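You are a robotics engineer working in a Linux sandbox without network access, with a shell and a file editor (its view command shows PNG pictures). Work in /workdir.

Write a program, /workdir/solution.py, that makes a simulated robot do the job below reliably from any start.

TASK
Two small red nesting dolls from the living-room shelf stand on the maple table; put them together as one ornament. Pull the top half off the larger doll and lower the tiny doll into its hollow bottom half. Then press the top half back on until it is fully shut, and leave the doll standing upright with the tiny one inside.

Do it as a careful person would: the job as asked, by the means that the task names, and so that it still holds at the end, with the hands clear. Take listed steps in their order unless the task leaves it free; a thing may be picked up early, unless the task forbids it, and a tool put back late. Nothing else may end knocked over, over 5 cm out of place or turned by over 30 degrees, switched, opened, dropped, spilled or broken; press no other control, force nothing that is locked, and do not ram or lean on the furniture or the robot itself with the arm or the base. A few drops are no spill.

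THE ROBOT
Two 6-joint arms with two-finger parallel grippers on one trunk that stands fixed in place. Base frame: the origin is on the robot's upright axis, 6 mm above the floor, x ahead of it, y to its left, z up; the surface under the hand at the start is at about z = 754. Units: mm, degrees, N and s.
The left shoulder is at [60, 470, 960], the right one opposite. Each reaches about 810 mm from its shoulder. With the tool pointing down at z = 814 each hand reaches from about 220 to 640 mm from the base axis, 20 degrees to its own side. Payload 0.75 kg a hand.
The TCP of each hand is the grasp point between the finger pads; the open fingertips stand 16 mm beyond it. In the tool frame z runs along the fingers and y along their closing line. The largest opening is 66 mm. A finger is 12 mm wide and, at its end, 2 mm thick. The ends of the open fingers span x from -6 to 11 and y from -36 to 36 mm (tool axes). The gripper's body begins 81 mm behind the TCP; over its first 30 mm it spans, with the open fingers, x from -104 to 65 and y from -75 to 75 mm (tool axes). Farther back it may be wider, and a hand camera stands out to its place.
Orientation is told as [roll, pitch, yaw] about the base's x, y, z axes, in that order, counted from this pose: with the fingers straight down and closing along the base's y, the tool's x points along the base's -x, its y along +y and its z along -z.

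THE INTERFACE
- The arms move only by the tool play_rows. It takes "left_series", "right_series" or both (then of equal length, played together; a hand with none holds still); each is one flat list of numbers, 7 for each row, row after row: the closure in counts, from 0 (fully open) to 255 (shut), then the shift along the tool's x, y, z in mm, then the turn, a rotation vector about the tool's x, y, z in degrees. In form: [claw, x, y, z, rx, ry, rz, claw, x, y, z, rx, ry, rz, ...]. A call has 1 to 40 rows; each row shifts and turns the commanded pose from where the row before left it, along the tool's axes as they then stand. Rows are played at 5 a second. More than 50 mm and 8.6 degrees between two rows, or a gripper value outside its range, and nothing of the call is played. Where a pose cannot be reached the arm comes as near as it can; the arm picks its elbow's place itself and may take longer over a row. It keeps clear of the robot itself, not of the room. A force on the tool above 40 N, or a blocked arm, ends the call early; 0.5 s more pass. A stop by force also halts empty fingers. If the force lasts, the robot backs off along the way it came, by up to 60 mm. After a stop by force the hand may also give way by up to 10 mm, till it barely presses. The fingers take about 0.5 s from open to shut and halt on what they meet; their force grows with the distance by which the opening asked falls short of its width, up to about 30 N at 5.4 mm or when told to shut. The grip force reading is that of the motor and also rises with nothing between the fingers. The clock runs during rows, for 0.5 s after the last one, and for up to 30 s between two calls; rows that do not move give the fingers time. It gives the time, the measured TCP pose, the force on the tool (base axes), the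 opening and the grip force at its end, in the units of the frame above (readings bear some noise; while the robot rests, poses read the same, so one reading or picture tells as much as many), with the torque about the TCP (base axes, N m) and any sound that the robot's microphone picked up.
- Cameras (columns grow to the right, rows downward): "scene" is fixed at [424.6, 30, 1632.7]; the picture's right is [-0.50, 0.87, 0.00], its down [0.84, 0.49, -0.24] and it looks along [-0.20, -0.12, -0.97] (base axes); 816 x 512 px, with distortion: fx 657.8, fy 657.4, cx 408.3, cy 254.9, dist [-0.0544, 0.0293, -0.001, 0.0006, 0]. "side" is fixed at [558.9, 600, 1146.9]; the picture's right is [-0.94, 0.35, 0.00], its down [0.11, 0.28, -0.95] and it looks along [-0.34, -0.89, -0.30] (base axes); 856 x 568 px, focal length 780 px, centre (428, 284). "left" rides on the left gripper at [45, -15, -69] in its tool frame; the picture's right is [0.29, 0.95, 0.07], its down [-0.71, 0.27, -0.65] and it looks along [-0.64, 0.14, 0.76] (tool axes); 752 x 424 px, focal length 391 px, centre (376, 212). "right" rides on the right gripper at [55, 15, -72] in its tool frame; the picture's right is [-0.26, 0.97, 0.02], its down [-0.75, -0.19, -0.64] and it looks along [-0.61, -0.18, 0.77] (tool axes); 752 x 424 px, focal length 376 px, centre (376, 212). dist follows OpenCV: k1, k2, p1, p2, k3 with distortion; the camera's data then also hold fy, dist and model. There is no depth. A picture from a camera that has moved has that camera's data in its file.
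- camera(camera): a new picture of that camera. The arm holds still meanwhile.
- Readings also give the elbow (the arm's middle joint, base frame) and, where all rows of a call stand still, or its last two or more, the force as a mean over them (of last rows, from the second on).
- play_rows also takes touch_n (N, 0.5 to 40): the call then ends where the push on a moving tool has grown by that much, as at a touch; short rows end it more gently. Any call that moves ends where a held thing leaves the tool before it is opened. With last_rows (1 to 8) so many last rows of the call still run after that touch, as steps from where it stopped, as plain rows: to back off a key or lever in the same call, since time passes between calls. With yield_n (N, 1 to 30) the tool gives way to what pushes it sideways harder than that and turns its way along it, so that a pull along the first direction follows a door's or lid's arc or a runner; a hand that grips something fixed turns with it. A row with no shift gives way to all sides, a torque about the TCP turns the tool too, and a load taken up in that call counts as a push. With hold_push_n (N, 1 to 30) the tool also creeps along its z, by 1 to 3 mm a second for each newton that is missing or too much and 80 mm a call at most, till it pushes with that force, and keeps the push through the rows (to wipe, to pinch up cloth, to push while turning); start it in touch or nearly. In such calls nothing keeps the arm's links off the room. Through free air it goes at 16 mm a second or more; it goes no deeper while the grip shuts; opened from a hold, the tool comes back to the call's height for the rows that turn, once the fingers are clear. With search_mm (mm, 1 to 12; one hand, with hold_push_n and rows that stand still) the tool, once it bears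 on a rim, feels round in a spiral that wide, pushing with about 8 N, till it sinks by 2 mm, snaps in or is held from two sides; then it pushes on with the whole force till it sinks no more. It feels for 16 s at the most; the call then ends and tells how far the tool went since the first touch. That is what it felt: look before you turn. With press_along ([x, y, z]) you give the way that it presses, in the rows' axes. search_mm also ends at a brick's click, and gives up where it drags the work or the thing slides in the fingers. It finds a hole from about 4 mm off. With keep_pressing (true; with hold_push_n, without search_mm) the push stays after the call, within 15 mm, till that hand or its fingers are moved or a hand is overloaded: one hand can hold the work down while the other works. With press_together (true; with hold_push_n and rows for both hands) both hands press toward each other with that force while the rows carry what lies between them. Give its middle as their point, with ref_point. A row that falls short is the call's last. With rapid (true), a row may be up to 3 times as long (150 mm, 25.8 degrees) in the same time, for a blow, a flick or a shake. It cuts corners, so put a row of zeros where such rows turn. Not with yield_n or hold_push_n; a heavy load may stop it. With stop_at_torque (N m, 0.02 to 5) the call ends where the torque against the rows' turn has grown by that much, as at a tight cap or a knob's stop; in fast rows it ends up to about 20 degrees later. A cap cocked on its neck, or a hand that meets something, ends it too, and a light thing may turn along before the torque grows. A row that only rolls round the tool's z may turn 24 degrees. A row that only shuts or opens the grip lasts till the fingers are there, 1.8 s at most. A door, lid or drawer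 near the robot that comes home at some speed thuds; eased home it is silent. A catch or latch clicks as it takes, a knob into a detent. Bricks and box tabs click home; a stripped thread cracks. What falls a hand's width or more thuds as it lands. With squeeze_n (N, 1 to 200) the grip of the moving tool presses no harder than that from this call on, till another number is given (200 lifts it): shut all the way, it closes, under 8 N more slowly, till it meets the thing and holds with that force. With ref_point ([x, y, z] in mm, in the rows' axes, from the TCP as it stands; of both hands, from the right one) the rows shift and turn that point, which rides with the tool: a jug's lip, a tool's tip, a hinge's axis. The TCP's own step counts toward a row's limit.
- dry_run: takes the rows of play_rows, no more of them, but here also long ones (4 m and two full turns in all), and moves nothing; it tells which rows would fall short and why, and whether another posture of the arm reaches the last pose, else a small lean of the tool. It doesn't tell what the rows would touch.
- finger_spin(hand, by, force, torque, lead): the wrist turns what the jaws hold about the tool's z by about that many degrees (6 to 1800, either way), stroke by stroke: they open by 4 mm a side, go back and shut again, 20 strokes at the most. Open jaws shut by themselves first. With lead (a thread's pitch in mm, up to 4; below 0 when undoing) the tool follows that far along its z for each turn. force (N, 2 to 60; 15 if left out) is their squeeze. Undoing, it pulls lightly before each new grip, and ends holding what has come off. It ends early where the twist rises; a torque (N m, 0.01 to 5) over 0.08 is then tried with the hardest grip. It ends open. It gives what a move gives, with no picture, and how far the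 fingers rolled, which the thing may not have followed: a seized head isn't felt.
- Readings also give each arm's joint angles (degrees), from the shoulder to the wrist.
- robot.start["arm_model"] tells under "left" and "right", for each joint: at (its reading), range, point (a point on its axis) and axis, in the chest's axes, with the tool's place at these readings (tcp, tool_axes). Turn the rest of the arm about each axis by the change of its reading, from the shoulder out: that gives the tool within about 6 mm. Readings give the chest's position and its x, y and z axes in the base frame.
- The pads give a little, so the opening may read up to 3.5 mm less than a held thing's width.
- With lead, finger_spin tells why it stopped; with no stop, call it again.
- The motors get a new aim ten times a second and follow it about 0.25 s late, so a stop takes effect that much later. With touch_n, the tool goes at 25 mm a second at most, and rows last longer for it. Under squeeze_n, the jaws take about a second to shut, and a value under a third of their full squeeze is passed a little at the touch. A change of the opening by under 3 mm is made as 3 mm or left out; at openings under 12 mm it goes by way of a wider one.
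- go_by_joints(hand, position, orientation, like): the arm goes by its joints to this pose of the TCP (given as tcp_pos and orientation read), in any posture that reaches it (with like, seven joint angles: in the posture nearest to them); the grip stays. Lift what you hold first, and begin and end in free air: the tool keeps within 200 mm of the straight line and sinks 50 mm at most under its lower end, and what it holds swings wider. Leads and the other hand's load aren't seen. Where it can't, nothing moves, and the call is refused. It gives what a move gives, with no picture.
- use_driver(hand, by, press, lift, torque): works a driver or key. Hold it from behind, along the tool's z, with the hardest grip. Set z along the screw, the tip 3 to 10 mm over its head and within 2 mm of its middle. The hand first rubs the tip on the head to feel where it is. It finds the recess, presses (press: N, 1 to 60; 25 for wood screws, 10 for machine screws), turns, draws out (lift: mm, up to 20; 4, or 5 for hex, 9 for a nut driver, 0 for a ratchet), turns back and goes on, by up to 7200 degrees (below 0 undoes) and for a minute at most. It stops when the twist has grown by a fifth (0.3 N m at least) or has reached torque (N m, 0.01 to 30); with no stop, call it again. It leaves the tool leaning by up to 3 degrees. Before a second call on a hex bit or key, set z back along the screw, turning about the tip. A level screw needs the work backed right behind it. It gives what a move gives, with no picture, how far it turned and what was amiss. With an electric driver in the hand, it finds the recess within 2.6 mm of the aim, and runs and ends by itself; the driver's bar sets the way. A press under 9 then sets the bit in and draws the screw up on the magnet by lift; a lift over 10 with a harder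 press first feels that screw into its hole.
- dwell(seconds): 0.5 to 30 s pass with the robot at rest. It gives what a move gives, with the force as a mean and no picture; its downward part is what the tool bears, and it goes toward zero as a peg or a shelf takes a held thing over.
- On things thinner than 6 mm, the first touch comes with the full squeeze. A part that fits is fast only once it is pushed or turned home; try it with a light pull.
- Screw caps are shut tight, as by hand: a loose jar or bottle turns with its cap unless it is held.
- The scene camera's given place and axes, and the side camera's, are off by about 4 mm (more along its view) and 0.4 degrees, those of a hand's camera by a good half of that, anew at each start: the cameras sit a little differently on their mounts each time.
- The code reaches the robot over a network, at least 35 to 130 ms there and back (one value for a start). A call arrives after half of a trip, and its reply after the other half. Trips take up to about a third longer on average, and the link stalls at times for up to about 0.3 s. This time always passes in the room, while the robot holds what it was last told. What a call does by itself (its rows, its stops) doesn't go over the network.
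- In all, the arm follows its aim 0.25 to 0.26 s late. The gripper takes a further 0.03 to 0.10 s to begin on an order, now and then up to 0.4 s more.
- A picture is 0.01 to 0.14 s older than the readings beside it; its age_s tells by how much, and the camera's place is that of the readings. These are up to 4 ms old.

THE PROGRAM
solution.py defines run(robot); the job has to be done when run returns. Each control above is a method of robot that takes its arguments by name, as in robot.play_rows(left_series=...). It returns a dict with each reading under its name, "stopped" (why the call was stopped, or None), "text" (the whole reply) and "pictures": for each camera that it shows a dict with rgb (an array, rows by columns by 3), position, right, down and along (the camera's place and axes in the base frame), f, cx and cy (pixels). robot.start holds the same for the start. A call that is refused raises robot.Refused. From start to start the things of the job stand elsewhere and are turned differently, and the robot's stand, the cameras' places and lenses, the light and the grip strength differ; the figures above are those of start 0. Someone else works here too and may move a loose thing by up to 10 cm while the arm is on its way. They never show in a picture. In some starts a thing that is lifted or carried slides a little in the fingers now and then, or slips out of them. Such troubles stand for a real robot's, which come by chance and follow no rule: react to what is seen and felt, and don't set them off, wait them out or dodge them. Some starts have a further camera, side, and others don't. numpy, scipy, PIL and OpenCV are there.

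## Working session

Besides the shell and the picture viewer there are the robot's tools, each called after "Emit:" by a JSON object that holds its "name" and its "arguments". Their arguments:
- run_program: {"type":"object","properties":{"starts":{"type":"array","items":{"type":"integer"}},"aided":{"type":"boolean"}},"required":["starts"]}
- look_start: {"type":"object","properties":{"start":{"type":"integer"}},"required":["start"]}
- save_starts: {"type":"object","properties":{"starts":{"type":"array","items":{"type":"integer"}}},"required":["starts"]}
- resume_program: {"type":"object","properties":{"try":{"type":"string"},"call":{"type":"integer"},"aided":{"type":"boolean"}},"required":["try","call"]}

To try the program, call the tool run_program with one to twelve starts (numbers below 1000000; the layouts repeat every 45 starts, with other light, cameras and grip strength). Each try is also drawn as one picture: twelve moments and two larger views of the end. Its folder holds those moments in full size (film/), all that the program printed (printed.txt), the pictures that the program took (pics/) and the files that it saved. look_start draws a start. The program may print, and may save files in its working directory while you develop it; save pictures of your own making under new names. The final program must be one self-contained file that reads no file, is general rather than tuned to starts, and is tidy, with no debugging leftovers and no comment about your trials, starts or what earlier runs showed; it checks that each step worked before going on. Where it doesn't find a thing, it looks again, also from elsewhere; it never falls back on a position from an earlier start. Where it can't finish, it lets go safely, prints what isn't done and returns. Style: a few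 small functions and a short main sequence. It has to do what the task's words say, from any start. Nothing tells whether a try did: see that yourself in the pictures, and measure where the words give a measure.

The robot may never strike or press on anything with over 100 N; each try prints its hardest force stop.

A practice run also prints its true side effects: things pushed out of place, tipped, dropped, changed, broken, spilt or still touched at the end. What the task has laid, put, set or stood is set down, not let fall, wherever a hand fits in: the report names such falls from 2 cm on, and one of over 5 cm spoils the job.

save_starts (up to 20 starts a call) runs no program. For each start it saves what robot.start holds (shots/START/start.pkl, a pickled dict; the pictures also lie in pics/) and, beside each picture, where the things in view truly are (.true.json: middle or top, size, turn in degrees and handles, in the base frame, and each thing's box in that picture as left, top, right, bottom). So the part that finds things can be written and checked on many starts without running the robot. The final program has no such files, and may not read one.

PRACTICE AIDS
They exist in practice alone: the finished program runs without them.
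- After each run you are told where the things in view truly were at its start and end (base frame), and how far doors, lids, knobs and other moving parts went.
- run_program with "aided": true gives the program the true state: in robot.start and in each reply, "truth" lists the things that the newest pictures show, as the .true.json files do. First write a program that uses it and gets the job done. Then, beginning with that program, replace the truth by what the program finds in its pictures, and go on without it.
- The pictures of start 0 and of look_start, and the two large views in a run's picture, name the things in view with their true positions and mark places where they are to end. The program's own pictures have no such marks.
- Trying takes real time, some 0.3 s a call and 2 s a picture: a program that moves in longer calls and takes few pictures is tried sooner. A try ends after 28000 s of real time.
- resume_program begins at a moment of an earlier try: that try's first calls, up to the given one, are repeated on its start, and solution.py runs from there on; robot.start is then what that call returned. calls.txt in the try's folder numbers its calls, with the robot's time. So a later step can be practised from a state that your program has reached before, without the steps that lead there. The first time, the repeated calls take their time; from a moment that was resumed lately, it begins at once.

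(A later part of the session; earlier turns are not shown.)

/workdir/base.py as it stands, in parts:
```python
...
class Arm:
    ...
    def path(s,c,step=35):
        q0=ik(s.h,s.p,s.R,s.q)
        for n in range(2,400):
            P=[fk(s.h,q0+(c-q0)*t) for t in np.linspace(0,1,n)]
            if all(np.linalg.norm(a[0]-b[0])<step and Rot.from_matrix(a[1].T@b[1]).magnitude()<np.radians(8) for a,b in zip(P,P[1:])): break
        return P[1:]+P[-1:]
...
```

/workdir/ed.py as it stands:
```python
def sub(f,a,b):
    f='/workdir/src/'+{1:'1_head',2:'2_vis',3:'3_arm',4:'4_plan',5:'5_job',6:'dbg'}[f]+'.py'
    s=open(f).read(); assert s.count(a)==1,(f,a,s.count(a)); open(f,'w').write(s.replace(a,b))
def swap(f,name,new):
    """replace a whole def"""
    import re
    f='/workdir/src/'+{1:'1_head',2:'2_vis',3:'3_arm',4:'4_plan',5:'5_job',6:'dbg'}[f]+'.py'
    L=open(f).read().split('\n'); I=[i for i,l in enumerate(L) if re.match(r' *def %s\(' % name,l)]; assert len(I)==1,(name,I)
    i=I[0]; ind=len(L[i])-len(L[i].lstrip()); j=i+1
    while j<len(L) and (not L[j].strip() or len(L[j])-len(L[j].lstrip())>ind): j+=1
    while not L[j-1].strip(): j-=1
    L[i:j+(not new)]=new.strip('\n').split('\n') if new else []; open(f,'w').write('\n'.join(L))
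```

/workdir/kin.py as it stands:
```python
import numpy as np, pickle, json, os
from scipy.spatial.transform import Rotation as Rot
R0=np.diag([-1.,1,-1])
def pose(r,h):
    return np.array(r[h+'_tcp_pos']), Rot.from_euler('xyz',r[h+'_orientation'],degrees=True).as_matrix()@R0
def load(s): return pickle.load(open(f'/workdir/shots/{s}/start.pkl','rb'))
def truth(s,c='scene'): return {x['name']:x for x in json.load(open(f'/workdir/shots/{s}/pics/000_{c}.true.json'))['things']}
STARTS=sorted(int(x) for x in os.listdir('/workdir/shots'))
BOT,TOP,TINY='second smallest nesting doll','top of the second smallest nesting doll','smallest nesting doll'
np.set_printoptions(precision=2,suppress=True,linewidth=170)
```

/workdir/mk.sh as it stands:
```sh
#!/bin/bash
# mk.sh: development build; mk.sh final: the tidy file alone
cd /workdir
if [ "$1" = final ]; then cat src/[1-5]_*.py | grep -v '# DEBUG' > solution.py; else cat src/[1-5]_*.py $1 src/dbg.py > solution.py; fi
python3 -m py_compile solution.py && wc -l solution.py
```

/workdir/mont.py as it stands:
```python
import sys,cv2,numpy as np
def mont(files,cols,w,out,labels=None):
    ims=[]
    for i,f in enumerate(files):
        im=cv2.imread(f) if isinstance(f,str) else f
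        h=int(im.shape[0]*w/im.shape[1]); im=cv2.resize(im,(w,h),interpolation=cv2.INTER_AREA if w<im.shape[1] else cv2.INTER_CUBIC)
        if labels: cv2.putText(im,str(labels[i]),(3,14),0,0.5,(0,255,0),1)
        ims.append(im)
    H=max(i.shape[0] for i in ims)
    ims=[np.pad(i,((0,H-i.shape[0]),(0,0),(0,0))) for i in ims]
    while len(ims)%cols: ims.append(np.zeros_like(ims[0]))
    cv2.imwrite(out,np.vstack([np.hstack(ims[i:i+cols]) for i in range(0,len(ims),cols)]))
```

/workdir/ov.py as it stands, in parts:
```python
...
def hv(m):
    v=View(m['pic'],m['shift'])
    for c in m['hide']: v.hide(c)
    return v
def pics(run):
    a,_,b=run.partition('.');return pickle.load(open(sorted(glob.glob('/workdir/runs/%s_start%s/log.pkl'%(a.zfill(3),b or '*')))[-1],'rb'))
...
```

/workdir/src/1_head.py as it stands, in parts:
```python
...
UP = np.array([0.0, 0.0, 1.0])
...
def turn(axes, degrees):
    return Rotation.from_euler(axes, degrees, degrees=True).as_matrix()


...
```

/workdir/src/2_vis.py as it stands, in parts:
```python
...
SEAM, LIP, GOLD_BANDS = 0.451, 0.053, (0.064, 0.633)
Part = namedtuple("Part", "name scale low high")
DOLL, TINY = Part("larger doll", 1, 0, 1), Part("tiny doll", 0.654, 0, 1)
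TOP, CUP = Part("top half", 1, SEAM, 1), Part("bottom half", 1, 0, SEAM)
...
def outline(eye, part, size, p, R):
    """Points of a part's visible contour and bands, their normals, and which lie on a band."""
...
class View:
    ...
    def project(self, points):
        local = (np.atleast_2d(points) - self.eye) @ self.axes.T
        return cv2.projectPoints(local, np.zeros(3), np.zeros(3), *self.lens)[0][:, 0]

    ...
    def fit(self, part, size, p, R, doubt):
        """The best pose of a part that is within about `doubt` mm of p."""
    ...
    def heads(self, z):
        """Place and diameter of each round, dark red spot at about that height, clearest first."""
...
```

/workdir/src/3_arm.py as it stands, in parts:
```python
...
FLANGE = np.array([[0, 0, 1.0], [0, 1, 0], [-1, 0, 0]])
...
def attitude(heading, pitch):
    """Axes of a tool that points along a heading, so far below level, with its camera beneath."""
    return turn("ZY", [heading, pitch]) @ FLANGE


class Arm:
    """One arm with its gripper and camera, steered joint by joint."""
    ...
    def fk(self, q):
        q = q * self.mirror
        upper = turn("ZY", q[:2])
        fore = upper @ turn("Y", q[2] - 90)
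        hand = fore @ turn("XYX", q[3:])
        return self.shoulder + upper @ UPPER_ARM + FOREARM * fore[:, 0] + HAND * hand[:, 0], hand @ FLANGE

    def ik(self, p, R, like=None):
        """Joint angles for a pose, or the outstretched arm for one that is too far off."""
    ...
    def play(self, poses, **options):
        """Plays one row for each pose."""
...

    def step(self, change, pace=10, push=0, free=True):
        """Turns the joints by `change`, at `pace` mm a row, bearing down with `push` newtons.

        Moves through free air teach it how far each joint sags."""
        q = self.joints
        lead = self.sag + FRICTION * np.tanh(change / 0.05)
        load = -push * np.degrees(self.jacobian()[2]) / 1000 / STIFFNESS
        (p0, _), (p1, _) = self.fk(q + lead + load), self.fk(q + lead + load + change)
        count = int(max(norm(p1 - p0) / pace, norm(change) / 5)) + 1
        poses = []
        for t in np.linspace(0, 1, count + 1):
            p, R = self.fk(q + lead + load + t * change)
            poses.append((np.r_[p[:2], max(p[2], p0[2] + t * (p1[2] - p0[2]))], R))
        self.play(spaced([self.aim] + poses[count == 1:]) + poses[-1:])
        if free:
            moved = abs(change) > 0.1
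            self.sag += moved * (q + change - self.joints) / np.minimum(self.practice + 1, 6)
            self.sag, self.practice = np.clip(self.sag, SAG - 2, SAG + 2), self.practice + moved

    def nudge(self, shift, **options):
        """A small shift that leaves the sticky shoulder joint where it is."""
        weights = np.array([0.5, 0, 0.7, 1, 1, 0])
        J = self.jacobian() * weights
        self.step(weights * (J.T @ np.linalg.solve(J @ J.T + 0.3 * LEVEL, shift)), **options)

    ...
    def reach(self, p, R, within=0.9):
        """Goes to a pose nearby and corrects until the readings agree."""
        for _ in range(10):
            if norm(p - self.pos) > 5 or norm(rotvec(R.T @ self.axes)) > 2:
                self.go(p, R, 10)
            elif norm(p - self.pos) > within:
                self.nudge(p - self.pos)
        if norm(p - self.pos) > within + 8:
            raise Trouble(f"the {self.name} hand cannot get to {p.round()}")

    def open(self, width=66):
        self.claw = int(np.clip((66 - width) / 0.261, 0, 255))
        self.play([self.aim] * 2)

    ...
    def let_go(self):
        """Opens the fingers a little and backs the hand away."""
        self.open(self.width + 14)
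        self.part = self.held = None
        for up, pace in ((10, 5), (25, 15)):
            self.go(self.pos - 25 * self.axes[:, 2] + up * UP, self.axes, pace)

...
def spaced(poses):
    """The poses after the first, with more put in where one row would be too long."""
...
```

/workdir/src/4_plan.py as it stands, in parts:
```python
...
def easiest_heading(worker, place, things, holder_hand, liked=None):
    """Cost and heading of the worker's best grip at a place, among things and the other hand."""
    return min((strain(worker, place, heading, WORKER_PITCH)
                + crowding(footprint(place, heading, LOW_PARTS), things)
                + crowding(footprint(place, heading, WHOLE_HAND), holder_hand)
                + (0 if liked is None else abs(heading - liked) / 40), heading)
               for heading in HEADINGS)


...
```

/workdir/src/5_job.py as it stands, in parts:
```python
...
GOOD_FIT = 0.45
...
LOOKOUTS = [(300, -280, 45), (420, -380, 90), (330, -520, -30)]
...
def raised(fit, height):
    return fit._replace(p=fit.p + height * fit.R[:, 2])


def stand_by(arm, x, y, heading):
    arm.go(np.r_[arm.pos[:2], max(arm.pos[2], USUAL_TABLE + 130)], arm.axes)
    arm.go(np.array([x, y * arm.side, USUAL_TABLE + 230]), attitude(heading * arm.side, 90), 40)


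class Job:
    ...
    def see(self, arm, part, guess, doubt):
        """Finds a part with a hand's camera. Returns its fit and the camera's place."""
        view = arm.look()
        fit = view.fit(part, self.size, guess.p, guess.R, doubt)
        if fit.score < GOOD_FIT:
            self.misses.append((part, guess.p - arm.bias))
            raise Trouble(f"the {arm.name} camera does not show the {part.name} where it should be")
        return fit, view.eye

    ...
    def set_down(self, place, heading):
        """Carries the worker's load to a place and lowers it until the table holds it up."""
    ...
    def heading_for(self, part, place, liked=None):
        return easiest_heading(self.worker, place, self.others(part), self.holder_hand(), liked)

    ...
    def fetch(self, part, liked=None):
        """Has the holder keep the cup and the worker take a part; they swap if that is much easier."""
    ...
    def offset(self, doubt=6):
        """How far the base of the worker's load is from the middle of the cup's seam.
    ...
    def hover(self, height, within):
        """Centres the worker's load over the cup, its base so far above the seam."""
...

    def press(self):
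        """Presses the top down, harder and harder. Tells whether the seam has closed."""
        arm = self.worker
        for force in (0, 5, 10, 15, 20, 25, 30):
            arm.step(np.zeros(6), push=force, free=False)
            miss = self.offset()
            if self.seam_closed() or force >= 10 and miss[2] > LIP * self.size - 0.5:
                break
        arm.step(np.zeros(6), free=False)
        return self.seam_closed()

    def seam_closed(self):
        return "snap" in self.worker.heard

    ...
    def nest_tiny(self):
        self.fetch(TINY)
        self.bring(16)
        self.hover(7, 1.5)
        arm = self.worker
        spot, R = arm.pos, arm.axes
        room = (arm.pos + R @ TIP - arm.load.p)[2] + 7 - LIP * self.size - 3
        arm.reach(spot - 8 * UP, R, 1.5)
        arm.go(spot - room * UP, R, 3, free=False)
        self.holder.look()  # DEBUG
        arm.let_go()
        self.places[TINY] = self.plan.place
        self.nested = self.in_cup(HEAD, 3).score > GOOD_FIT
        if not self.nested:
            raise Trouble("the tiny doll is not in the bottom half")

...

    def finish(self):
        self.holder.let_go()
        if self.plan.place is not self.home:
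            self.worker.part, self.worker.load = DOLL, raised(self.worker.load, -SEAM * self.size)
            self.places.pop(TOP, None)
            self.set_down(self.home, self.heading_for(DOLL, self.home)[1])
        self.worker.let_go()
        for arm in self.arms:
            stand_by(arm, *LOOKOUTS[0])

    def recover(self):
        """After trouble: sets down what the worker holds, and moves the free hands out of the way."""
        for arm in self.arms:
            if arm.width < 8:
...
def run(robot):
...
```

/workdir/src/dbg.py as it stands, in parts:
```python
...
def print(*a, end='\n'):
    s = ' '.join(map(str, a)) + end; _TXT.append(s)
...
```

```bash
cd /workdir; cat > L <<'EOF'
#!/bin/bash
# L run.start [from-pattern] : short log
r=${1%.*}; s=${1#*.}; f=/workdir/runs/$(printf %03d $r)_start$s/log.txt
if [ -n "$2" ]; then sed -n "/$2/,\$p" $f; else cat $f; fi | if [ -n "$3" ]; then head -$3 | sed 's/lead \[[^]]*\]//'; else grep -v '^      \.'; fi | sed 's/  */ /g; s/\[ /[/g; s/, /,/g' | cut -c1-190
EOF
chmod +x L; ./L 30.5 'take right tiny' 28; echo; ./L 30.2 'bring 21'; for s in 0 2 5 6; do ./L 30.$s | grep -B1 '> pull' | head -1 | cut -c1-95; done
```

```text
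 > take right tiny doll [358.6 58.0 760.0] 0
 . r 76.0 [478.9 -22.1 862.3] w 66.0 F [17 14 -8]
 . r 85.9 [272.8 53.6 854.8] w 66.0 F [-3 -24 0]
 . pic 20 sec[446,91,780]/0 sma[285,108,775]/98 top[492,15,782]/0
 . fit tiny doll 0.62 [391.1 35.8 790.3] moved [35.8 -15.7 26.3] tilt [-0.3 -1.3] H 59.1
 . r 87.8 [272.8 54.3 855.7] w 38.8 F [-2 -16 2]
 . r 90.5 [344.0 37.4 843.0] w 38.8 F [1 4 5]
 . pic 21 sec[446,91,780]/0 sma[285,108,775]/98 top[492,15,782]/0
 . fit tiny doll 0.57 [413.2 30.6 779.5] moved [22.1 -5.2 -10.9] tilt [-0.9 -2.3] H 59.1
 . r 93.6 [406.7 31.2 820.4] w 38.8 F [-11 -22 5]
 . pic 22 sec[446,91,780]/0 sma[285,108,775]/98 top[492,15,782]/0
 . fit tiny doll 0.22 [420.8 30.5 770.0] moved [7.6 -0.1 -9.5] tilt [-0.9 -2.9] H 59.1
the right camera does not show the tiny doll where it should be
 > recover
 . pic 23 sec[446,91,780]/0 sma[285,108,775]/98 top[492,15,782]/0
 . r 96.5 [406.7 30.5 820.6] w 52.8 F [-4 -12 0]
 . r 99.0 [387.9 31.8 846.9] w 52.8 F [10 24 -8]
 . r 100.8 [369.3 33.0 888.9] w 52.8 F [9 24 -6]
 . r 101.9 [368.9 32.9 890.1] w 52.8 F [2 8 -6]
 . r 108.5 [300.8 -279.3 994.8] w 52.8 F [11 11 2]
 > find tiny doll
 . pic 24 sec[446,90,780]/0 sma[285,108,775]/98 top[492,15,782]/0
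 survey [(array([479.0,23.0]),28)] {'top half': array([478.6,22.6])}
 . r 110.0 [300.8 -279.1 994.8] w 52.8 F [6 5 2]
 . r 111.1 [300.5 -278.8 991.4] w 52.8 F [0 -1 3]
 . pic 25 sec[446,90,780]/0 sma[285,108,775]/98 top[492,15,782]/0
 survey [(array([478.0,22.0]),28)] {'top half': array([478.5,22.5])}
 . pic 26 sec[446,90,780]/0 sma[285,108,775]/98 top[492,15,782]/0

 > bring 21
 > carry [404.0 32.0 766.0] 80 47.6
 r [-0.3 -36.6 29.2] [0 0] 0.78 0.73 l [6.0 -39.8 28.2] [0 -1] 0.79 0.80 = [2.3 -32.6 27.2] sec[409,70,772]/0 sma[408,71,781]/0 top[408,36,827]/0
 > hover 19 2.5
 r [-1.1 -3.4 20.0] [-1 1] 0.71 0.68 l [0.7 -6.7 20.7] [0 0] 0.62 0.76 = [-1.0 -3.7 20.2] sec[409,70,772]/0 sma[408,71,781]/0 top[407,67,819]/1
 r [0.3 -0.5 19.6] [-1 0] 0.79 0.64 l [1.7 -3.3 20.0] [1 -1] 0.57 0.79 = [0.3 -0.8 19.6] sec[409,70,772]/0 sma[408,71,781]/0 top[408,70,819]/2
 > hover 5.6 0.9
 r [0.2 -0.6 19.5] [-1 0] 0.78 0.64 l [1.7 -3.3 20.0] [1 -1] 0.59 0.75 = [0.3 -0.9 19.6] sec[409,70,772]/0 sma[408,71,781]/0 top[408,70,819]/2
 r [-0.8 -0.6 5.9] [-3 2] 0.79 0.57 l [0.5 -2.1 5.4] [1 0] 0.60 0.69 = [-0.5 -0.2 5.5] sec[409,70,772]/0 sma[408,71,781]/0 top[408,71,805]/1
 > press
 r [0.9 1.0 4.1] [-2 -1] 0.77 0.59 l [1.9 -0.2 4.2] [2 -1] 0.56 0.73 = [1.1 1.1 4.1] sec[409,70,772]/0 sma[408,71,781]/0 top[409,72,804]/2
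 r [0.8 0.9 3.6] [-2 -1] 0.82 0.64 l [1.6 0.0 3.6] [1 -2] 0.57 0.64 = [1.0 1.1 3.5] sec[409,70,772]/0 sma[408,71,781]/0 top[409,72,803]/2
 r [0.8 0.8 3.7] [-3 -1] 0.86 0.60 l [1.3 0.4 3.4] [1 -2] 0.61 0.70 = [0.9 1.1 3.5] sec[409,70,772]/0 sma[408,71,781]/0 top[409,72,803]/2
 > hover 5.6 0.9
 r [0.9 1.4 4.1] [-3 -1] 0.75 0.58 l [1.6 1.0 4.1] [1 -2] 0.54 0.68 = [1.1 1.7 4.0] sec[409,70,772]/0 sma[408,71,781]/0 top[409,73,804]/2
 r [-1.4 0.4 6.3] [-1 1] 0.76 0.57 l [-0.2 -1.3 6.5] [2 0] 0.57 0.70 = [-1.2 0.5 6.3] sec[409,70,772]/0 sma[408,71,781]/0 top[408,71,806]/2
 r [-0.0 0.4 5.7] [-1 1] 0.73 0.56 l [1.1 -1.5 6.1] [2 0] 0.57 0.70 = [0.1 0.2 5.9] sec[409,70,772]/0 sma[408,71,781]/0 top[409,71,806]/1
 > press
 r [1.0 0.7 4.3] [-2 0] 0.73 0.62 l [1.7 -0.2 3.9] [0 -1] 0.43 0.74 = [1.1 0.9 4.0] sec[409,70,772]/0 sma[408,71,781]/0 top[410,72,804]/2
 r [1.0 0.6 3.8] [-2 0] 0.83 0.58 l [1.6 -0.2 3.7] [1 -1] 0.54 0.68 = [1.1 0.6 3.7] sec[409,70,772]/0 sma[408,71,781]/0 top[409,71,804]/2
 r [0.9 0.5 3.4] [-2 -1] 0.83 0.58 l [0.7 2.7 3.3] [0 -1] 0.53 0.71 = [1.3 1.5 3.2] sec[409,70,772]/0 sma[408,71,781]/0 top[409,71,803]/2
 > hover 5.6 0.9
 r [0.9 0.4 3.3] [-2 0] 0.81 0.60 l [1.6 -0.5 3.2] [1 -1] 0.54 0.67 = [1.0 0.5 3.3] sec[409,70,772]/0 sma[408,71,781]/0 top[409,71,803]/2
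 r [-0.5 0.2 6.1] [-1 1] 0.76 0.56 l [1.3 -2.4 6.6] [2 0] 0.59 0.69 = [-0.3 0.1 6.3] sec[409,70,772]/0 sma[408,71,781]/0 top[408,71,806]/2
 > press
 r [-1.4 -1.6 2.0] [-2 0] 0.65 0.58 l [0.5 -1.6 2.0] [2 -1] 0.48 0.66 = [-0.5 -0.3 1.8] sec[409,70,772]/0 sma[408,71,781]/0 top[408,70,802]/2
 r [-1.4 -2.5 0.1] [-2 1] 0.84 0.66 l [-0.2 -1.3 0.8] [2 -1] 0.61 0.63 = [-0.6 -1.2 0.3] sec[408,70,772]/0 sma[408,71,781]/0 top[408,69,801]/2
 HEARD snap 198.5
 r [-1.2 -1.9 0.6] [-5 3] 0.72 0.61 l [0.1 -1.4 1.1] [-1 0] 0.52 0.51 = [-0.5 -1.0 0.6] sec[408,69,772]/0 sma[407,70,781]/0 top[408,69,800]/1
 HEARD pop 200.2
 > finish
done
 l [-0.5 1.4 -1.5] [-1 2] 0.72 0.52 r [0.1 0.4 -0.1] [-2 0] 0.56 0.57 = [-0.1 1.0 -0.8] sec[479
 r [-0.7 -1.4 0.7] [-5 2] 0.67 0.60 l [1.0 -2.5 0.7] [-1 0] 0.54 0.48 = [-0.2 -0.8 0.6] sec[408
 r [-0.6 -1.3 -0.0] [-3 2] 0.73 0.43 l [1.2 -3.1 0.6] [0 1] 0.44 0.58 = [-0.1 -0.9 0.2] sec[445
 r [-1.2 -2.0 0.5] [-1 0] 0.73 0.50 l [-0.8 2.7 1.3] [0 0] 0.46 0.56 = [-0.1 0.2 0.7] sec[470,7
```

```bash
cd /workdir && ls runs/030_start5/film; cat > sc.py <<'EOF'
# sc.py run.start@i,j : whole pictures from a run's log
from ov import *
ims=[];L=[]
for spec in sys.argv[1:]:
    run,_,sel=spec.partition('@');M=pics(run)
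    for i in eval('np.r_[%s]'%sel):
        m=M[i];im=m['pic']['rgb'][...,::-1].copy();v=hv(m)
        for f in m['fits']:
            for u in v.project(outline(v.eye,Part(*f[0]),f[1],*f[5][1:])[0]): cv2.circle(im,tuple(map(int,np.clip(u,-9999,9999))),0,(0,255,0),-1)
        if not m['hide']:
            for p,d in v.heads(790): cv2.circle(im,tuple(map(int,v.project(p)[0])),22,(0,255,0),1)
        ims.append(im[::-1,::-1].copy() if m['hide'] else im);L.append('%s %d'%(run,i))
c=min(len(ims),2 if len(ims)<=4 else 3);mont(ims,c,min(640,1500//c),'pics/m.png',L)
EOF
python3 sc.py 30.5@19,20,21,24; python3 - <<'EOF'
import kin
for f in ('1_head','2_vis','3_arm','4_plan'): exec(open('src/%s.py'%f).read())
np.set_printoptions(precision=0,suppress=True)
class Rb: start=kin.load(0)
a=Arm(Rb,'right');q0=a.ik(np.array([479,-22,862.]),attitude(75,44));q1=a.ik(np.array([273,54,855.]),attitude(0,56))
for t in np.linspace(0,1,6):
    p,R=a.fk(q0+t*(q1-q0));print(q0+t*(q1-q0),p,Rotation.from_matrix(R@FLANGE.T).as_euler('ZYX',degrees=True))
EOF
```

```text
00_0s.png
01_13s.png
02_33s.png
03_55s.png
04_74s.png
05_90s.png
06_109s.png
07_117s.png
08_131s.png
09_152s.png
10_165s.png
11_189s.png
[ 39.  39.  82.  55.  31. -78.] [479. -22. 862.] [75. 44.  0.]
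[ 47.  40.  79.  37.  38. -44.] [408.  12. 842.] [87. 55. 21.]
[55. 41. 76. 18. 45. -9.] [352.  25. 825.] [90. 67. 37.]
[63. 43. 73.  0. 52. 25.] [314.  30. 817.] [63. 77. 25.]
[ 71.  44.  70. -18.  59.  59.] [292.  38. 826.] [  9.  72. -11.]
[ 79.  45.  66. -37.  66.  94.] [273.  54. 855.] [ 0. 56.  0.]
```

View /workdir/pics/m.png

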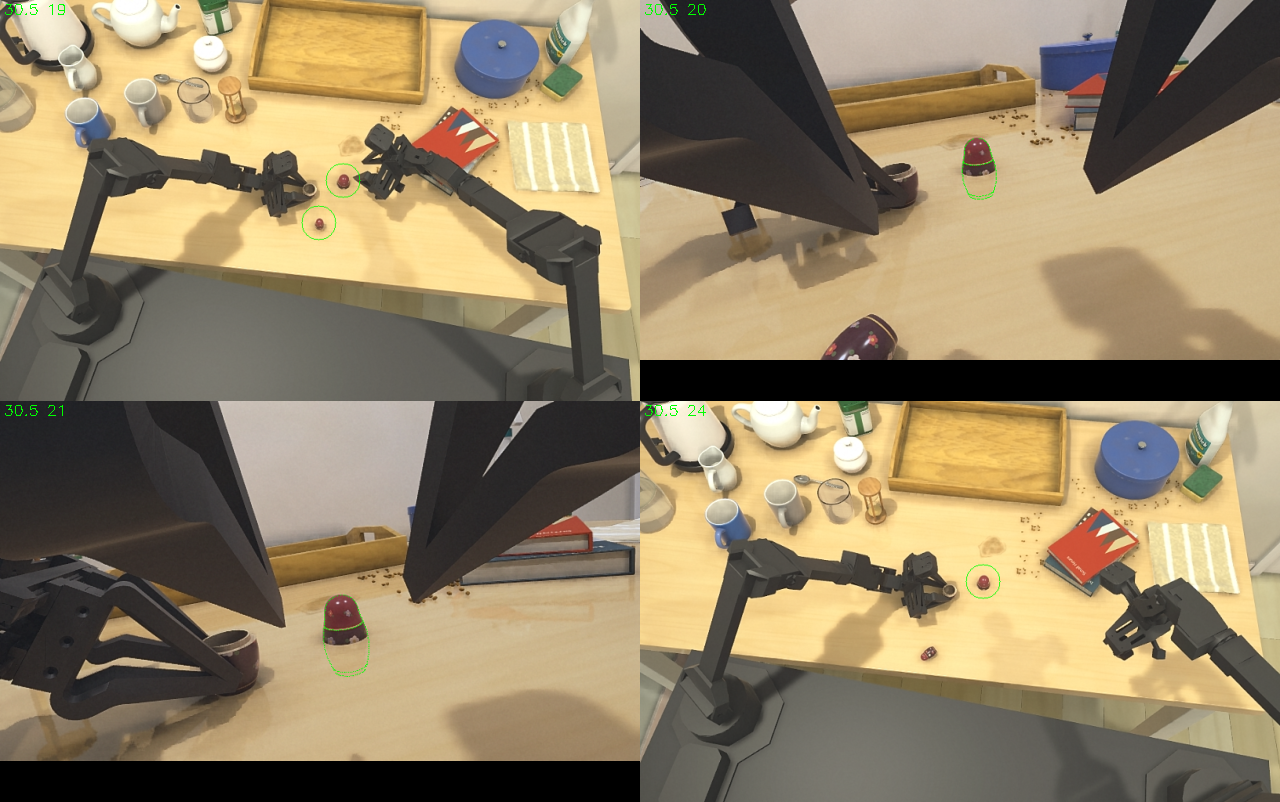

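```bash
cd /workdir && python3 - <<'EOF'
from ed import *
sub(3,'''        (p0, _), (p1, _) = self.fk(q + lead + load), self.fk(q + lead + load + change)
        count = int(max(norm(p1 - p0) / pace, norm(change) / 5)) + 1
        poses = []
        for t in np.linspace(0, 1, count + 1):
            p, R = self.fk(q + lead + load + t * change)
            poses.append((np.r_[p[:2], max(p[2], p0[2] + t * (p1[2] - p0[2]))], R))
        self.play(spaced([self.aim] + poses[count == 1:]) + poses[-1:])
''','''        start, end = self.fk(q + lead + load), self.fk(q + lead + load + change)
        count = int(max(norm(end[0] - start[0]) / pace, norm(change) / 6)) + 1
        self.play(spaced([self.aim] + self.path(start, end, count)[count == 1:]) + [end])
''')
sub(3,'''    def step(self,''','''    def path(self, start, end, count):
        """Poses along a line, pitched down on the way as far as it takes to spare the wrist a flip."""
        ends = [np.r_[p, Rotation.from_matrix(R @ FLANGE.T).as_euler("ZXY", degrees=True)]
                for p, R in (start, end)]
        paths = []
        for dip in range(0, 50, 10):
            rows = np.linspace(*ends, count + 1)
            rows[:, 5] += dip * np.sin(np.linspace(0, np.pi, count + 1))
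            poses = [(row[:3], turn("ZXY", row[3:]) @ FLANGE) for row in rows]
            jump = abs(np.diff([self.ik(*pose) for pose in poses], axis=0)).max()
            paths.append((max(jump, 10) + 0.3 * dip, dip, poses))
        return min(paths)[2]

    def step(self,''')
swap(5,'press','''
    def press(self):
        """Presses the top down, harder and harder. Tells whether the seam has closed."""
        arm = self.worker
        for force in (0, 5, 10, 15, 20, 25, 30):
            arm.step(np.zeros(6), push=force, free=False)
            miss = self.offset()
            if self.seam_closed() or force >= 10 and miss[2] > LIP * self.size - 0.5:
                break
        arm.step(np.zeros(6), push=5, free=False)
        return miss
''')
sub(5,'''        for _ in range(10):
            self.hover(LIP * self.size + 2.5, 0.9)
            self.worker.nudge(-4.5 * UP, free=False)
            self.closed = self.press()
            if self.closed:
                return
''','''        descent = -4.5 * UP
        for _ in range(10):
            self.hover(LIP * self.size + 2.5, 0.9)
            self.worker.nudge(descent, free=False)
            miss = self.press()
            self.closed = self.seam_closed()
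            if self.closed:
                return
            descent[:2] = np.clip(descent[:2] - 0.4 * miss[:2], -1.5, 1.5)
''')
swap(5,'finish','''
    def finish(self):
        self.holder.open(self.holder.width + 14)
        self.worker.step(np.zeros(6), free=False)
        self.holder.let_go()
        if self.plan.place is not self.home:
            self.worker.part, self.worker.load = DOLL, raised(self.worker.load, -SEAM * self.size)
            self.places.pop(TOP, None)
            self.set_down(self.home, self.heading_for(DOLL, self.home)[1])
        self.worker.let_go()
        for arm in self.arms:
            stand_by(arm, *LOOKOUTS[0])
''')
sub(5,"        self.fetch(TINY)","        self.fetch(TINY, self.plan.heading)")
sub(4,"abs(heading - liked) / 40","abs(heading - liked) / 60")
sub(5,"        if fit.score < GOOD_FIT:\n            self.misses","        if fit.score < GOOD_FIT or abs(fit.p - guess.p)[2] > (20 if arm.bias.any() else 35):\n            self.misses")
EOF
./mk.sh
```

```text
946 solution.py
```

Emit:
{"name": "run_program", "arguments": {"starts": [1,3,4,5,7,8,9,10,11,21,33,39], "aided": true}}

```text
start 1: the program ran to its end; ended at 188 s after 138 calls; force stops 0; side effects: nesting doll tipped; nesting doll was pushed out of place; picture: runs/031_start1/film.png
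truly, at the start (base frame, mm): second smallest nesting doll middle [508.0, -58.0, 773.0], turned 72.0 degrees; smallest nesting doll middle [468.0, -21.0, 777.0], turned -59.0 degrees; top of the second smallest nesting doll middle [508.0, -58.0, 798.0], turned 72.0 degrees; poetry book middle [613.0, -391.0, 794.0], turned 46.0 degrees; travel book middle [613.0, -391.0, 773.0], turned 59.0 degrees
truly, at the end (base frame, mm): second smallest nesting doll middle [414.0, -239.0, 775.0], turned 69.0 degrees; smallest nesting doll middle [468.0, -21.0, 777.0], turned -59.0 degrees; top of the second smallest nesting doll middle [436.0, -247.0, 775.0], turned 69.0 degrees; poetry book middle [613.0, -391.0, 794.0], turned 46.0 degrees; travel book middle [613.0, -391.0, 773.0], turned 59.0 degrees
the left arm was stopped: stopped in row 2 (left hand): the held thing left the tool; the commanded pose is now the measured one
the larger doll is nowhere to be seen
the larger doll is nowhere to be seen
the larger doll is nowhere to be seen
not done

start 3: the program ran to its end; ended at 118 s after 72 calls; force stops 0; side effects: nesting doll was pushed out of place; the hand isn't clear of nesting doll/cap; picture: runs/031_start3/film.png
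truly, at the start (base frame, mm): second smallest nesting doll middle [439.0, 79.0, 765.0], turned 104.0 degrees; smallest nesting doll middle [330.0, 89.0, 769.0], turned -172.0 degrees; top of the second smallest nesting doll middle [439.0, 79.0, 791.0], turned 104.0 degrees; poetry book middle [624.0, -229.0, 784.0], turned 37.0 degrees; tumbler middle [527.0, 443.0, 797.0], turned 49.0 degrees; travel book middle [625.0, -230.0, 763.0], turned 50.0 degrees
truly, at the end (base frame, mm): second smallest nesting doll middle [434.0, 109.0, 765.0], turned 69.0 degrees; smallest nesting doll middle [330.0, 89.0, 769.0], turned -172.0 degrees; top of the second smallest nesting doll middle [480.0, 28.0, 763.0], turned -46.0 degrees; travel book middle [625.0, -230.0, 763.0], turned 50.0 degrees; poetry book middle [624.0, -229.0, 784.0], turned 37.0 degrees; tumbler middle [527.0, 443.0, 797.0], turned 49.0 degrees; tea timer middle [674.0, 345.0, 814.0], turned 103.0 degrees; mug middle [543.0, 555.0, 799.0], turned -173.0 degrees
  HEARD pop 53.2
the left arm was stopped: stopped in row 4 (right hand): the held thing left the tool; the commanded pose is now the measured one
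the left camera does not show the larger doll where it should be
the left camera does not show the larger doll where it should be
the left camera does not show the larger doll where it should be
not done

start 4: the program ran to its end; ended at 327 s after 245 calls; force stops 0; side effects: nesting doll is still touched; picture: runs/031_start4/film.png
truly, at the start (base frame, mm): second smallest nesting doll middle [442.0, 8.0, 766.0], turned 79.0 degrees; smallest nesting doll middle [458.0, -85.0, 770.0], turned -151.0 degrees; top of the second smallest nesting doll middle [442.0, 8.0, 791.0], turned 79.0 degrees; tea timer middle [671.0, 129.0, 815.0], turned 90.0 degrees; poetry book middle [620.0, -387.0, 785.0], turned 89.0 degrees
truly, at the end (base frame, mm): second smallest nesting doll middle [443.0, 6.0, 766.0], turned 82.0 degrees; smallest nesting doll middle [365.0, -35.0, 770.0], turned -144.0 degrees; top of the second smallest nesting doll middle [520.0, -35.0, 767.0], turned 79.0 degrees; tea timer middle [671.0, 129.0, 815.0], turned 90.0 degrees; tumbler middle [660.0, 329.0, 798.0], turned 32.0 degrees; poetry book middle [620.0, -387.0, 785.0], turned 89.0 degrees; travel book middle [620.0, -387.0, 764.0], turned 102.0 degrees; wooden tray middle [872.0, -69.0, 783.0], turned 85.0 degrees
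  HEARD pop 46.5
neither hand sees the tiny doll at the bottom half
neither hand sees the tiny doll at the bottom half
neither hand sees the tiny doll at the bottom half
neither hand sees the tiny doll at the bottom half
not done

start 5: the program ran to its end; ended at 220 s after 164 calls; force stops 0; side effects: none; picture: runs/031_start5/film.png
truly, at the start (base frame, mm): second smallest nesting doll middle [446.0, 92.0, 780.0], turned 103.0 degrees; smallest nesting doll middle [366.0, 51.0, 785.0], turned 51.0 degrees; top of the second smallest nesting doll middle [446.0, 92.0, 808.0], turned 103.0 degrees; tea timer middle [637.0, 326.0, 828.0], turned 46.0 degrees; poetry book middle [632.0, -234.0, 798.0], turned 49.0 degrees; travel book middle [632.0, -234.0, 777.0], turned 62.0 degrees; tumbler middle [628.0, 419.0, 811.0], turned 40.0 degrees
truly, at the end (base frame, mm): second smallest nesting doll middle [445.0, 92.0, 780.0], turned 102.0 degrees; smallest nesting doll middle [446.0, 92.0, 789.0], turned 91.0 degrees; top of the second smallest nesting doll middle [445.0, 92.0, 808.0], turned 103.0 degrees; tea timer middle [637.0, 326.0, 828.0], turned 46.0 degrees; poetry book middle [632.0, -234.0, 798.0], turned 49.0 degrees; travel book middle [632.0, -234.0, 777.0], turned 62.0 degrees; tumbler middle [628.0, 419.0, 811.0], turned 40.0 degrees; mug middle [581.0, 539.0, 813.0], turned -163.0 degrees
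  HEARD pop 57.2
  HEARD snap 190.4
done

start 7: the program ran to its end; ended at 218 s after 169 calls; force stops 0; side effects: none; picture: runs/031_start7/film.png
truly, at the start (base frame, mm): second smallest nesting doll middle [501.0, 92.0, 777.0], turned 90.0 degrees; smallest nesting doll middle [436.0, 24.0, 781.0], turned 151.0 degrees; top of the second smallest nesting doll middle [501.0, 92.0, 802.0], turned 90.0 degrees
truly, at the end (base frame, mm): second smallest nesting doll middle [503.0, 91.0, 777.0], turned 89.0 degrees; smallest nesting doll middle [502.0, 90.0, 785.0], turned 143.0 degrees; top of the second smallest nesting doll middle [503.0, 91.0, 802.0], turned 86.0 degrees; poetry book middle [642.0, -280.0, 797.0], turned 101.0 degrees; travel book middle [642.0, -280.0, 776.0], turned 114.0 degrees
  HEARD pop 66.0
  HEARD snap 190.2
done

start 8: the program ran to its end; ended at 177 s after 120 calls; force stops 2, the hardest at 40 N; side effects: mug grey tipped; mug grey was pushed out of place; nesting doll is still touched; picture: runs/031_start8/film.png
truly, at the start (base frame, mm): second smallest nesting doll middle [439.0, -27.0, 768.0], turned 79.0 degrees; smallest nesting doll middle [306.0, -121.0, 773.0], turned 137.0 degrees; top of the second smallest nesting doll middle [439.0, -27.0, 796.0], turned 79.0 degrees; poetry book middle [563.0, -354.0, 787.0], turned 102.0 degrees; travel book middle [563.0, -354.0, 766.0], turned 115.0 degrees; tea timer middle [692.0, 147.0, 816.0], turned 87.0 degrees; tumbler middle [633.0, 266.0, 800.0], turned 124.0 degrees
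truly, at the end (base frame, mm): second smallest nesting doll middle [439.0, -27.0, 769.0], turned 80.0 degrees; smallest nesting doll middle [438.0, -25.0, 778.0], turned 117.0 degrees; mug middle [655.0, 463.0, 801.0], turned 130.0 degrees; top of the second smallest nesting doll middle [351.0, -114.0, 766.0], turned -79.0 degrees; milk jug middle [719.0, 518.0, 804.0], turned 175.0 degrees; teaspoon middle [711.0, 297.0, 761.0], turned 106.0 degrees; teapot lid middle [931.0, 463.0, 883.0], turned 88.0 degrees; tumbler middle [633.0, 266.0, 800.0], turned 124.0 degrees; teapot middle [931.0, 460.0, 813.0], turned 88.0 degrees; sugar bowl lid middle [850.0, 246.0, 830.0], turned 141.0 degrees; mug middle [574.0, 530.0, 801.0], turned 170.0 degrees; sugar bowl middle [850.0, 246.0, 786.0], turned 141.0 degrees; tea timer middle [692.0, 147.0, 816.0], turned 87.0 degrees; lid middle [1002.0, 263.0, 861.0], turned 87.0 degrees; tea tin middle [1002.0, 263.0, 810.0], turned 87.0 degrees; kettle middle [827.0, 710.0, 868.0], turned 161.0 degrees
truly, parts that move: kettle lid turns from 0 (shut) to 82 (open) degrees: -0 at the start, -0 to -0 on the way, -0 at the end
 (left hand): the force on the tool passed its limit at 40 N (the readings are from after the stop); the commanded pose is now the measured one
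During handling of the above exception, another exception occurred:
Traceback (most recent call last):
  File "solution.py", line 943, in run
  File "solution.py", line 896, in run
  File "solution.py", line 909, in <lambda>
  File "solution.py", line 925, in fn
  File "solution.py", line 877, in recover
  File "solution.py", line 382, in let_go
  File "solution.py", line 357, in go
  File "solution.py", line 344, in step
  File "solution.py", line 909, in <lambda>
  File "solution.py", line 911, in _play
  File "solution.py", line 320, in play
<run_path>.Trouble: the left arm was stopped: stopped in row 7 (left hand): the force on the tool passed its limit at 40 N (the readings are from after the stop); the commanded pose is now the measured one

start 9: the program ran to its end; ended at 242 s after 215 calls; force stops 0; side effects: none; picture: runs/031_start9/film.png
truly, at the start (base frame, mm): second smallest nesting doll middle [484.0, -27.0, 779.0], turned 75.0 degrees; smallest nesting doll middle [373.0, -219.0, 784.0], turned -160.0 degrees; top of the second smallest nesting doll middle [484.0, -27.0, 806.0], turned 75.0 degrees; poetry book middle [627.0, -392.0, 798.0], turned 104.0 degrees; travel book middle [628.0, -392.0, 777.0], turned 117.0 degrees
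truly, at the end (base frame, mm): second smallest nesting doll middle [487.0, -26.0, 779.0], turned 69.0 degrees; smallest nesting doll middle [485.0, -26.0, 788.0], turned -167.0 degrees; top of the second smallest nesting doll middle [487.0, -26.0, 806.0], turned 77.0 degrees; poetry book middle [627.0, -392.0, 798.0], turned 104.0 degrees; travel book middle [628.0, -392.0, 777.0], turned 117.0 degrees
  HEARD pop 57.6
the right camera does not show the tiny doll where it should be
  HEARD snap 215.2
done

start 10: the program ran to its end; ended at 187 s after 150 calls; force stops 0; side effects: none; picture: runs/031_start10/film.png
truly, at the start (base frame, mm): second smallest nesting doll middle [417.0, 65.0, 765.0], turned 69.0 degrees; smallest nesting doll middle [364.0, -16.0, 769.0], turned -11.0 degrees; top of the second smallest nesting doll middle [417.0, 65.0, 791.0], turned 69.0 degrees; poetry book middle [576.0, -297.0, 784.0], turned 32.0 degrees; travel book middle [576.0, -297.0, 763.0], turned 45.0 degrees
truly, at the end (base frame, mm): second smallest nesting doll middle [419.0, 64.0, 765.0], turned 67.0 degrees; smallest nesting doll middle [419.0, 63.0, 773.0], turned -11.0 degrees; top of the second smallest nesting doll middle [419.0, 64.0, 791.0], turned 64.0 degrees; poetry book middle [576.0, -297.0, 784.0], turned 32.0 degrees; travel book middle [576.0, -297.0, 763.0], turned 45.0 degrees; tumbler middle [613.0, 322.0, 797.0], turned 104.0 degrees; napkin middle [558.0, -544.0, 753.0], its own corners [[660.0, -645.0, 751.0], [660.0, -638.0, 753.0], [652.0, -640.0, 754.0], [649.0, -643.0, 755.0]], 26% lying open; tea timer middle [706.0, 260.0, 813.0], turned 33.0 degrees
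  HEARD pop 45.7
  HEARD snap 157.8
done

start 11: the program ran to its end; ended at 237 s after 204 calls; force stops 0; side effects: none; picture: runs/031_start11/film.png
truly, at the start (base frame, mm): second smallest nesting doll middle [469.0, 17.0, 780.0], turned 90.0 degrees; smallest nesting doll middle [609.0, -87.0, 784.0], turned -138.0 degrees; top of the second smallest nesting doll middle [469.0, 17.0, 807.0], turned 90.0 degrees; tumbler middle [566.0, 366.0, 812.0], turned 61.0 degrees; tea timer middle [676.0, 254.0, 828.0], turned 42.0 degrees; poetry book middle [614.0, -295.0, 799.0], turned 66.0 degrees; travel book middle [614.0, -295.0, 778.0], turned 79.0 degrees
truly, at the end (base frame, mm): second smallest nesting doll middle [469.0, 17.0, 780.0], turned 92.0 degrees; smallest nesting doll middle [470.0, 16.0, 788.0], turned -137.0 degrees; tumbler middle [566.0, 366.0, 812.0], turned 61.0 degrees; top of the second smallest nesting doll middle [469.0, 17.0, 807.0], turned 94.0 degrees; poetry book middle [614.0, -295.0, 799.0], turned 66.0 degrees; travel book middle [614.0, -295.0, 778.0], turned 79.0 degrees; tea timer middle [676.0, 254.0, 828.0], turned 42.0 degrees
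  HEARD pop 52.8
  HEARD snap 209.7
done

start 21: the program ran to its end; ended at 192 s after 115 calls; force stops 0; side effects: nesting doll on the floor; nesting doll/cap on the floor; nesting doll was pushed out of place; nesting doll was dropped, not set down; picture: runs/031_start21/film.png
truly, at the start (base frame, mm): second smallest nesting doll middle [524.0, -723.0, 777.0], turned 52.0 degrees; smallest nesting doll middle [461.0, -798.0, 781.0], turned 155.0 degrees; top of the second smallest nesting doll middle [524.0, -723.0, 805.0], turned 52.0 degrees
truly, at the end (base frame, mm): second smallest nesting doll middle [206.0, -355.0, 17.0], turned 169.0 degrees; smallest nesting doll middle [461.0, -798.0, 781.0], turned 155.0 degrees
handling of the above exception, another exception occurred:
Traceback (most recent call last):
  File "solution.py", line 943, in run
  File "solution.py", line 896, in run
  File "solution.py", line 909, in <lambda>
  File "solution.py", line 925, in fn
  File "solution.py", line 871, in recover
  File "solution.py", line 909, in <lambda>
  File "solution.py", line 925, in fn
  File "solution.py", line 664, in set_down
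  File "solution.py", line 909, in <lambda>
  File "solution.py", line 925, in fn
  File "solution.py", line 657, in carry
  File "solution.py", line 357, in go
  File "solution.py", line 344, in step
  File "solution.py", line 909, in <lambda>
  File "solution.py", line 911, in _play
  File "solution.py", line 320, in play
<run_path>.Trouble: the right arm was stopped: stopped in row 8 (left hand): the held thing left the tool; the commanded pose is now the measured one

start 33: the program ran to its end; ended at 196 s after 133 calls; force stops 0; side effects: nesting doll was pushed out of place; nesting doll is still touched; picture: runs/031_start33/film.png
truly, at the start (base frame, mm): second smallest nesting doll middle [573.0, -672.0, 778.0], turned 48.0 degrees; smallest nesting doll middle [570.0, -616.0, 782.0], turned 149.0 degrees; poetry book middle [457.0, -1043.0, 796.0], turned 58.0 degrees; travel book middle [457.0, -1044.0, 775.0], turned 71.0 degrees
truly, at the end (base frame, mm): second smallest nesting doll middle [492.0, -88.0, 753.0], turned 121.0 degrees; smallest nesting doll middle [590.0, -578.0, 773.0], turned 160.0 degrees
  HEARD pop 86.0
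the right camera does not show the tiny doll where it should be
the right camera does not show the tiny doll where it should be
the right camera does not show the tiny doll where it should be
the right camera does not show the tiny doll where it should be
not done

start 39: the program ran to its end; ended at 183 s after 132 calls; force stops 0; side effects: nesting doll was pushed out of place; nesting doll is still touched; picture: runs/031_start39/film.png
truly, at the start (base frame, mm): second smallest nesting doll middle [423.0, 1.0, 775.0], turned 106.0 degrees; smallest nesting doll middle [380.0, 9.0, 780.0], turned 28.0 degrees; top of the second smallest nesting doll middle [423.0, 1.0, 802.0], turned 106.0 degrees; tumbler middle [551.0, 258.0, 807.0], turned 97.0 degrees; poetry book middle [582.0, -264.0, 794.0], turned 99.0 degrees; travel book middle [582.0, -264.0, 773.0], turned 112.0 degrees; tea timer middle [675.0, 108.0, 824.0], turned 139.0 degrees
truly, at the end (base frame, mm): second smallest nesting doll middle [451.0, 50.0, 775.0], turned 106.0 degrees; smallest nesting doll middle [405.0, -48.0, 780.0], turned 18.0 degrees; top of the second smallest nesting doll middle [379.0, -72.0, 777.0], turned 97.0 degrees; tumbler middle [551.0, 258.0, 807.0], turned 97.0 degrees; tea timer middle [675.0, 108.0, 824.0], turned 139.0 degrees; poetry book middle [582.0, -264.0, 794.0], turned 99.0 degrees; travel book middle [582.0, -264.0, 773.0], turned 112.0 degrees; teaspoon middle [688.0, 328.0, 768.0], turned 89.0 degrees; mug middle [586.0, 426.0, 809.0], turned -149.0 degrees; wooden tray middle [869.0, -46.0, 792.0], turned 87.0 degrees
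  HEARD pop 58.9
the right camera does not show the tiny doll where it should be
the tiny doll is nowhere to be seen
the tiny doll is nowhere to be seen
the tiny doll is nowhere to be seen
not done
```

```bash
cd /workdir; echo == 1; ./L 31.1 'plan' 60 | tail -42 | cut -c1-120 | head -30; echo == 3; ./L 31.3 'took H' 60 | grep -B9 -A8 'HEARD pop' | cut -c1-150; echo == 4; ./L 31.4 'take right tiny' 50 | sed -n '/took/,$p' | head -18 | cut -c1-130
```

```text
== 1
 . l 21.5 [503.0 -52.6 800.6] w 26.0 F [-12 10 0]
 . l 22.7 [503.1 -53.0 801.7] w 0.0 F [-3 3 0]
the left arm was stopped: stopped in row 2 (left hand): the held thing left the tool; the commanded pose is now the meas
 > recover
 . pic 7 sec[439,-181,775]/91 sma[468,-21,777]/0 top[460,-193,775]/91
 . l 24.0 [502.9 -53.5 802.2] w 15.1 F [0 -2 1]
 . l 26.4 [500.7 -35.8 836.5] w 15.1 F [18 -18 -8]
 . l 28.2 [496.1 -19.1 879.3] w 15.1 F [17 -16 -6]
 . l 29.2 [496.5 -18.0 889.9] w 15.1 F [2 -1 -7]
 . l 33.8 [298.9 280.8 995.9] w 15.1 F [12 -10 1]
 . pic 8 sec[414,-239,775]/90 sma[468,-21,777]/0 top[436,-247,775]/90
 . r 34.9 [387.5 -242.5 992.7] w 66.1 F [-2 0 0]
 . r 37.5 [387.7 -242.5 1033.1] w 66.1 F [2 2 -7]
 . r 39.4 [388.6 -241.4 1078.0] w 66.1 F [-14 -9 -10]
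 . r 40.4 [388.8 -241.7 1077.9] w 66.1 F [1 0 -3]
 . r 43.6 [298.9 -281.4 993.4] w 66.1 F [11 7 3]
 > find larger doll tiny doll
 . pic 9 sec[414,-239,775]/90 sma[468,-21,777]/0 top[436,-247,775]/90
 survey [(array([466.0,-24.0]),16)] {'tiny doll': array([465.7,-24.1])}
 . l 44.9 [299.1 280.7 995.9] w 15.1 F [10 -8 4]
 . l 45.9 [298.3 280.9 988.5] w 15.1 F [-10 9 -6]
 . pic 10 sec[414,-239,775]/90 sma[468,-21,777]/0 top[436,-247,775]/90
 survey [(array([466.0,-24.0]),16)] {'tiny doll': array([465.6,-24.0])}
 . pic 11 sec[414,-239,775]/90 sma[468,-21,777]/0 top[436,-247,775]/90
 survey [] {}
 . r 47.5 [298.8 -281.3 992.8] w 66.1 F [2 2 -2]
 . r 48.5 [298.8 -280.2 986.9] w 66.1 F [-9 -10 -6]
 . pic 12 sec[414,-239,775]/90 sma[468,-21,777]/0 top[436,-247,775]/90
 survey [(array([466.0,-24.0]),16)] {'tiny doll': array([465.7,-24.0])}
 . pic 13 sec[414,-239,775]/90 sma[468,-21,777]/0 top[436,-247,775]/90
== 3
 . pic 13 sec[441,79,765]/2 sma[330,89,769]/0 top[440,79,791]/2
 . fit top half 0.60 [441.9 75.7 777.7] moved [-0.3 0.6 0.0] tilt [0.4 -1.5] H 54.1
 . held [9.4 0.8 21.9] [2.0 0.1] 27.3
 . fit bottom half 0.64 [443.4 74.0 752.9] moved [0.4 -0.9 -0.4] tilt [-2.5 -2.8] H 54.1
 . pic 14 sec[441,79,765]/2 sma[330,89,769]/0 top[441,79,791]/2
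 . fit top half 0.60 [437.0 82.0 773.9] moved [0.5 1.5 0.1] tilt [-0.1 -6.5] H 54.1
 l [-0.2 0.5 0.5] [3 1] 0.60 0.64 r [0.3 2.1 0.6] [0 0] 0.60 0.52 = [-0.2 0.6 0.6] sec[441,79,765]/2 sma[330,89,769]/0 top[441,79,791]/2
 > pull
 . r 53.2 [434.8 65.5 767.4] w 25.5 F [-8 -12 8]
 HEARD pop 53.2
 . l 55.0 [439.4 84.9 812.4] w 0.0 F [-3 3 1]
the left arm was stopped: stopped in row 4 (right hand): the held thing left the tool; the commanded pose is now the measured one
 > recover
 . pic 15 sec[434,109,765]/0 sma[330,89,769]/0 top[543,22,763]/106
 . l 56.3 [440.8 84.3 813.7] w 15.0 F [2 -2 0]
 . l 58.7 [435.7 101.2 847.3] w 15.0 F [11 -10 -9]
 . l 60.5 [428.8 118.4 889.3] w 15.0 F [11 -9 -7]
 . l 61.5 [428.5 118.7 890.1] w 15.0 F [2 -3 -8]
== 4
 took H 53.5 w 16.7 bias [2.3 3.2 -9.2]
 > bring 16
 > carry [428.2 -27.0 760.0] 75 40.1
 . r 96.3 [454.7 -88.0 829.5] w 16.7 F [13 8 -10]
 . r 98.1 [427.8 -26.8 824.6] w 16.7 F [-10 -11 6]
 . pic 24 sec[442,6,766]/2 sma[431,-24,807]/0 top[520,-35,767]/0
 . fit tiny doll 0.79 [429.3 -21.8 788.1] moved [-0.1 0.7 -0.2] tilt [-0.1 0.9] H 53.5
 . held [22.8 -0.1 29.0] [0.8 0.6] 16.7
 . fit bottom half 0.61 [450.4 21.5 763.0] moved [10.8 11.5 12.3] tilt [0.6 0.7] H 53.5
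 . pic 25 sec[442,6,766]/2 sma[431,-24,807]/0 top[520,-35,767]/0
 . fit tiny doll 0.80 [440.3 -20.9 795.3] moved [8.7 12.8 10.9] tilt [-1.5 -0.8] H 53.5
 r [-21.4 -43.1 1.1] [-1 0] 0.79 0.61 l [-12.6 -30.8 12.5] [1 0] 0.80 0.74 = [-16.0 -40.3 6.6] sec[442,6,766]/2 sma[431,-24,807]/0
 . r 101.3 [441.2 14.2 832.6] w 16.7 F [-11 -11 4]
 . r 102.3 [442.4 14.9 833.8] w 16.7 F [-4 -4 -2]
 > hover 7 1.5
 . pic 26 sec[442,6,766]/2 sma[446,17,816]/1 top[520,-35,767]/0
 . fit tiny doll 0.71 [444.0 20.4 796.8] moved [0.3 1.0 -0.4] tilt [-1.3 0.8] H 53.5
 . held [22.4 -0.1 30.0] [0.4 1.1] 16.7
```

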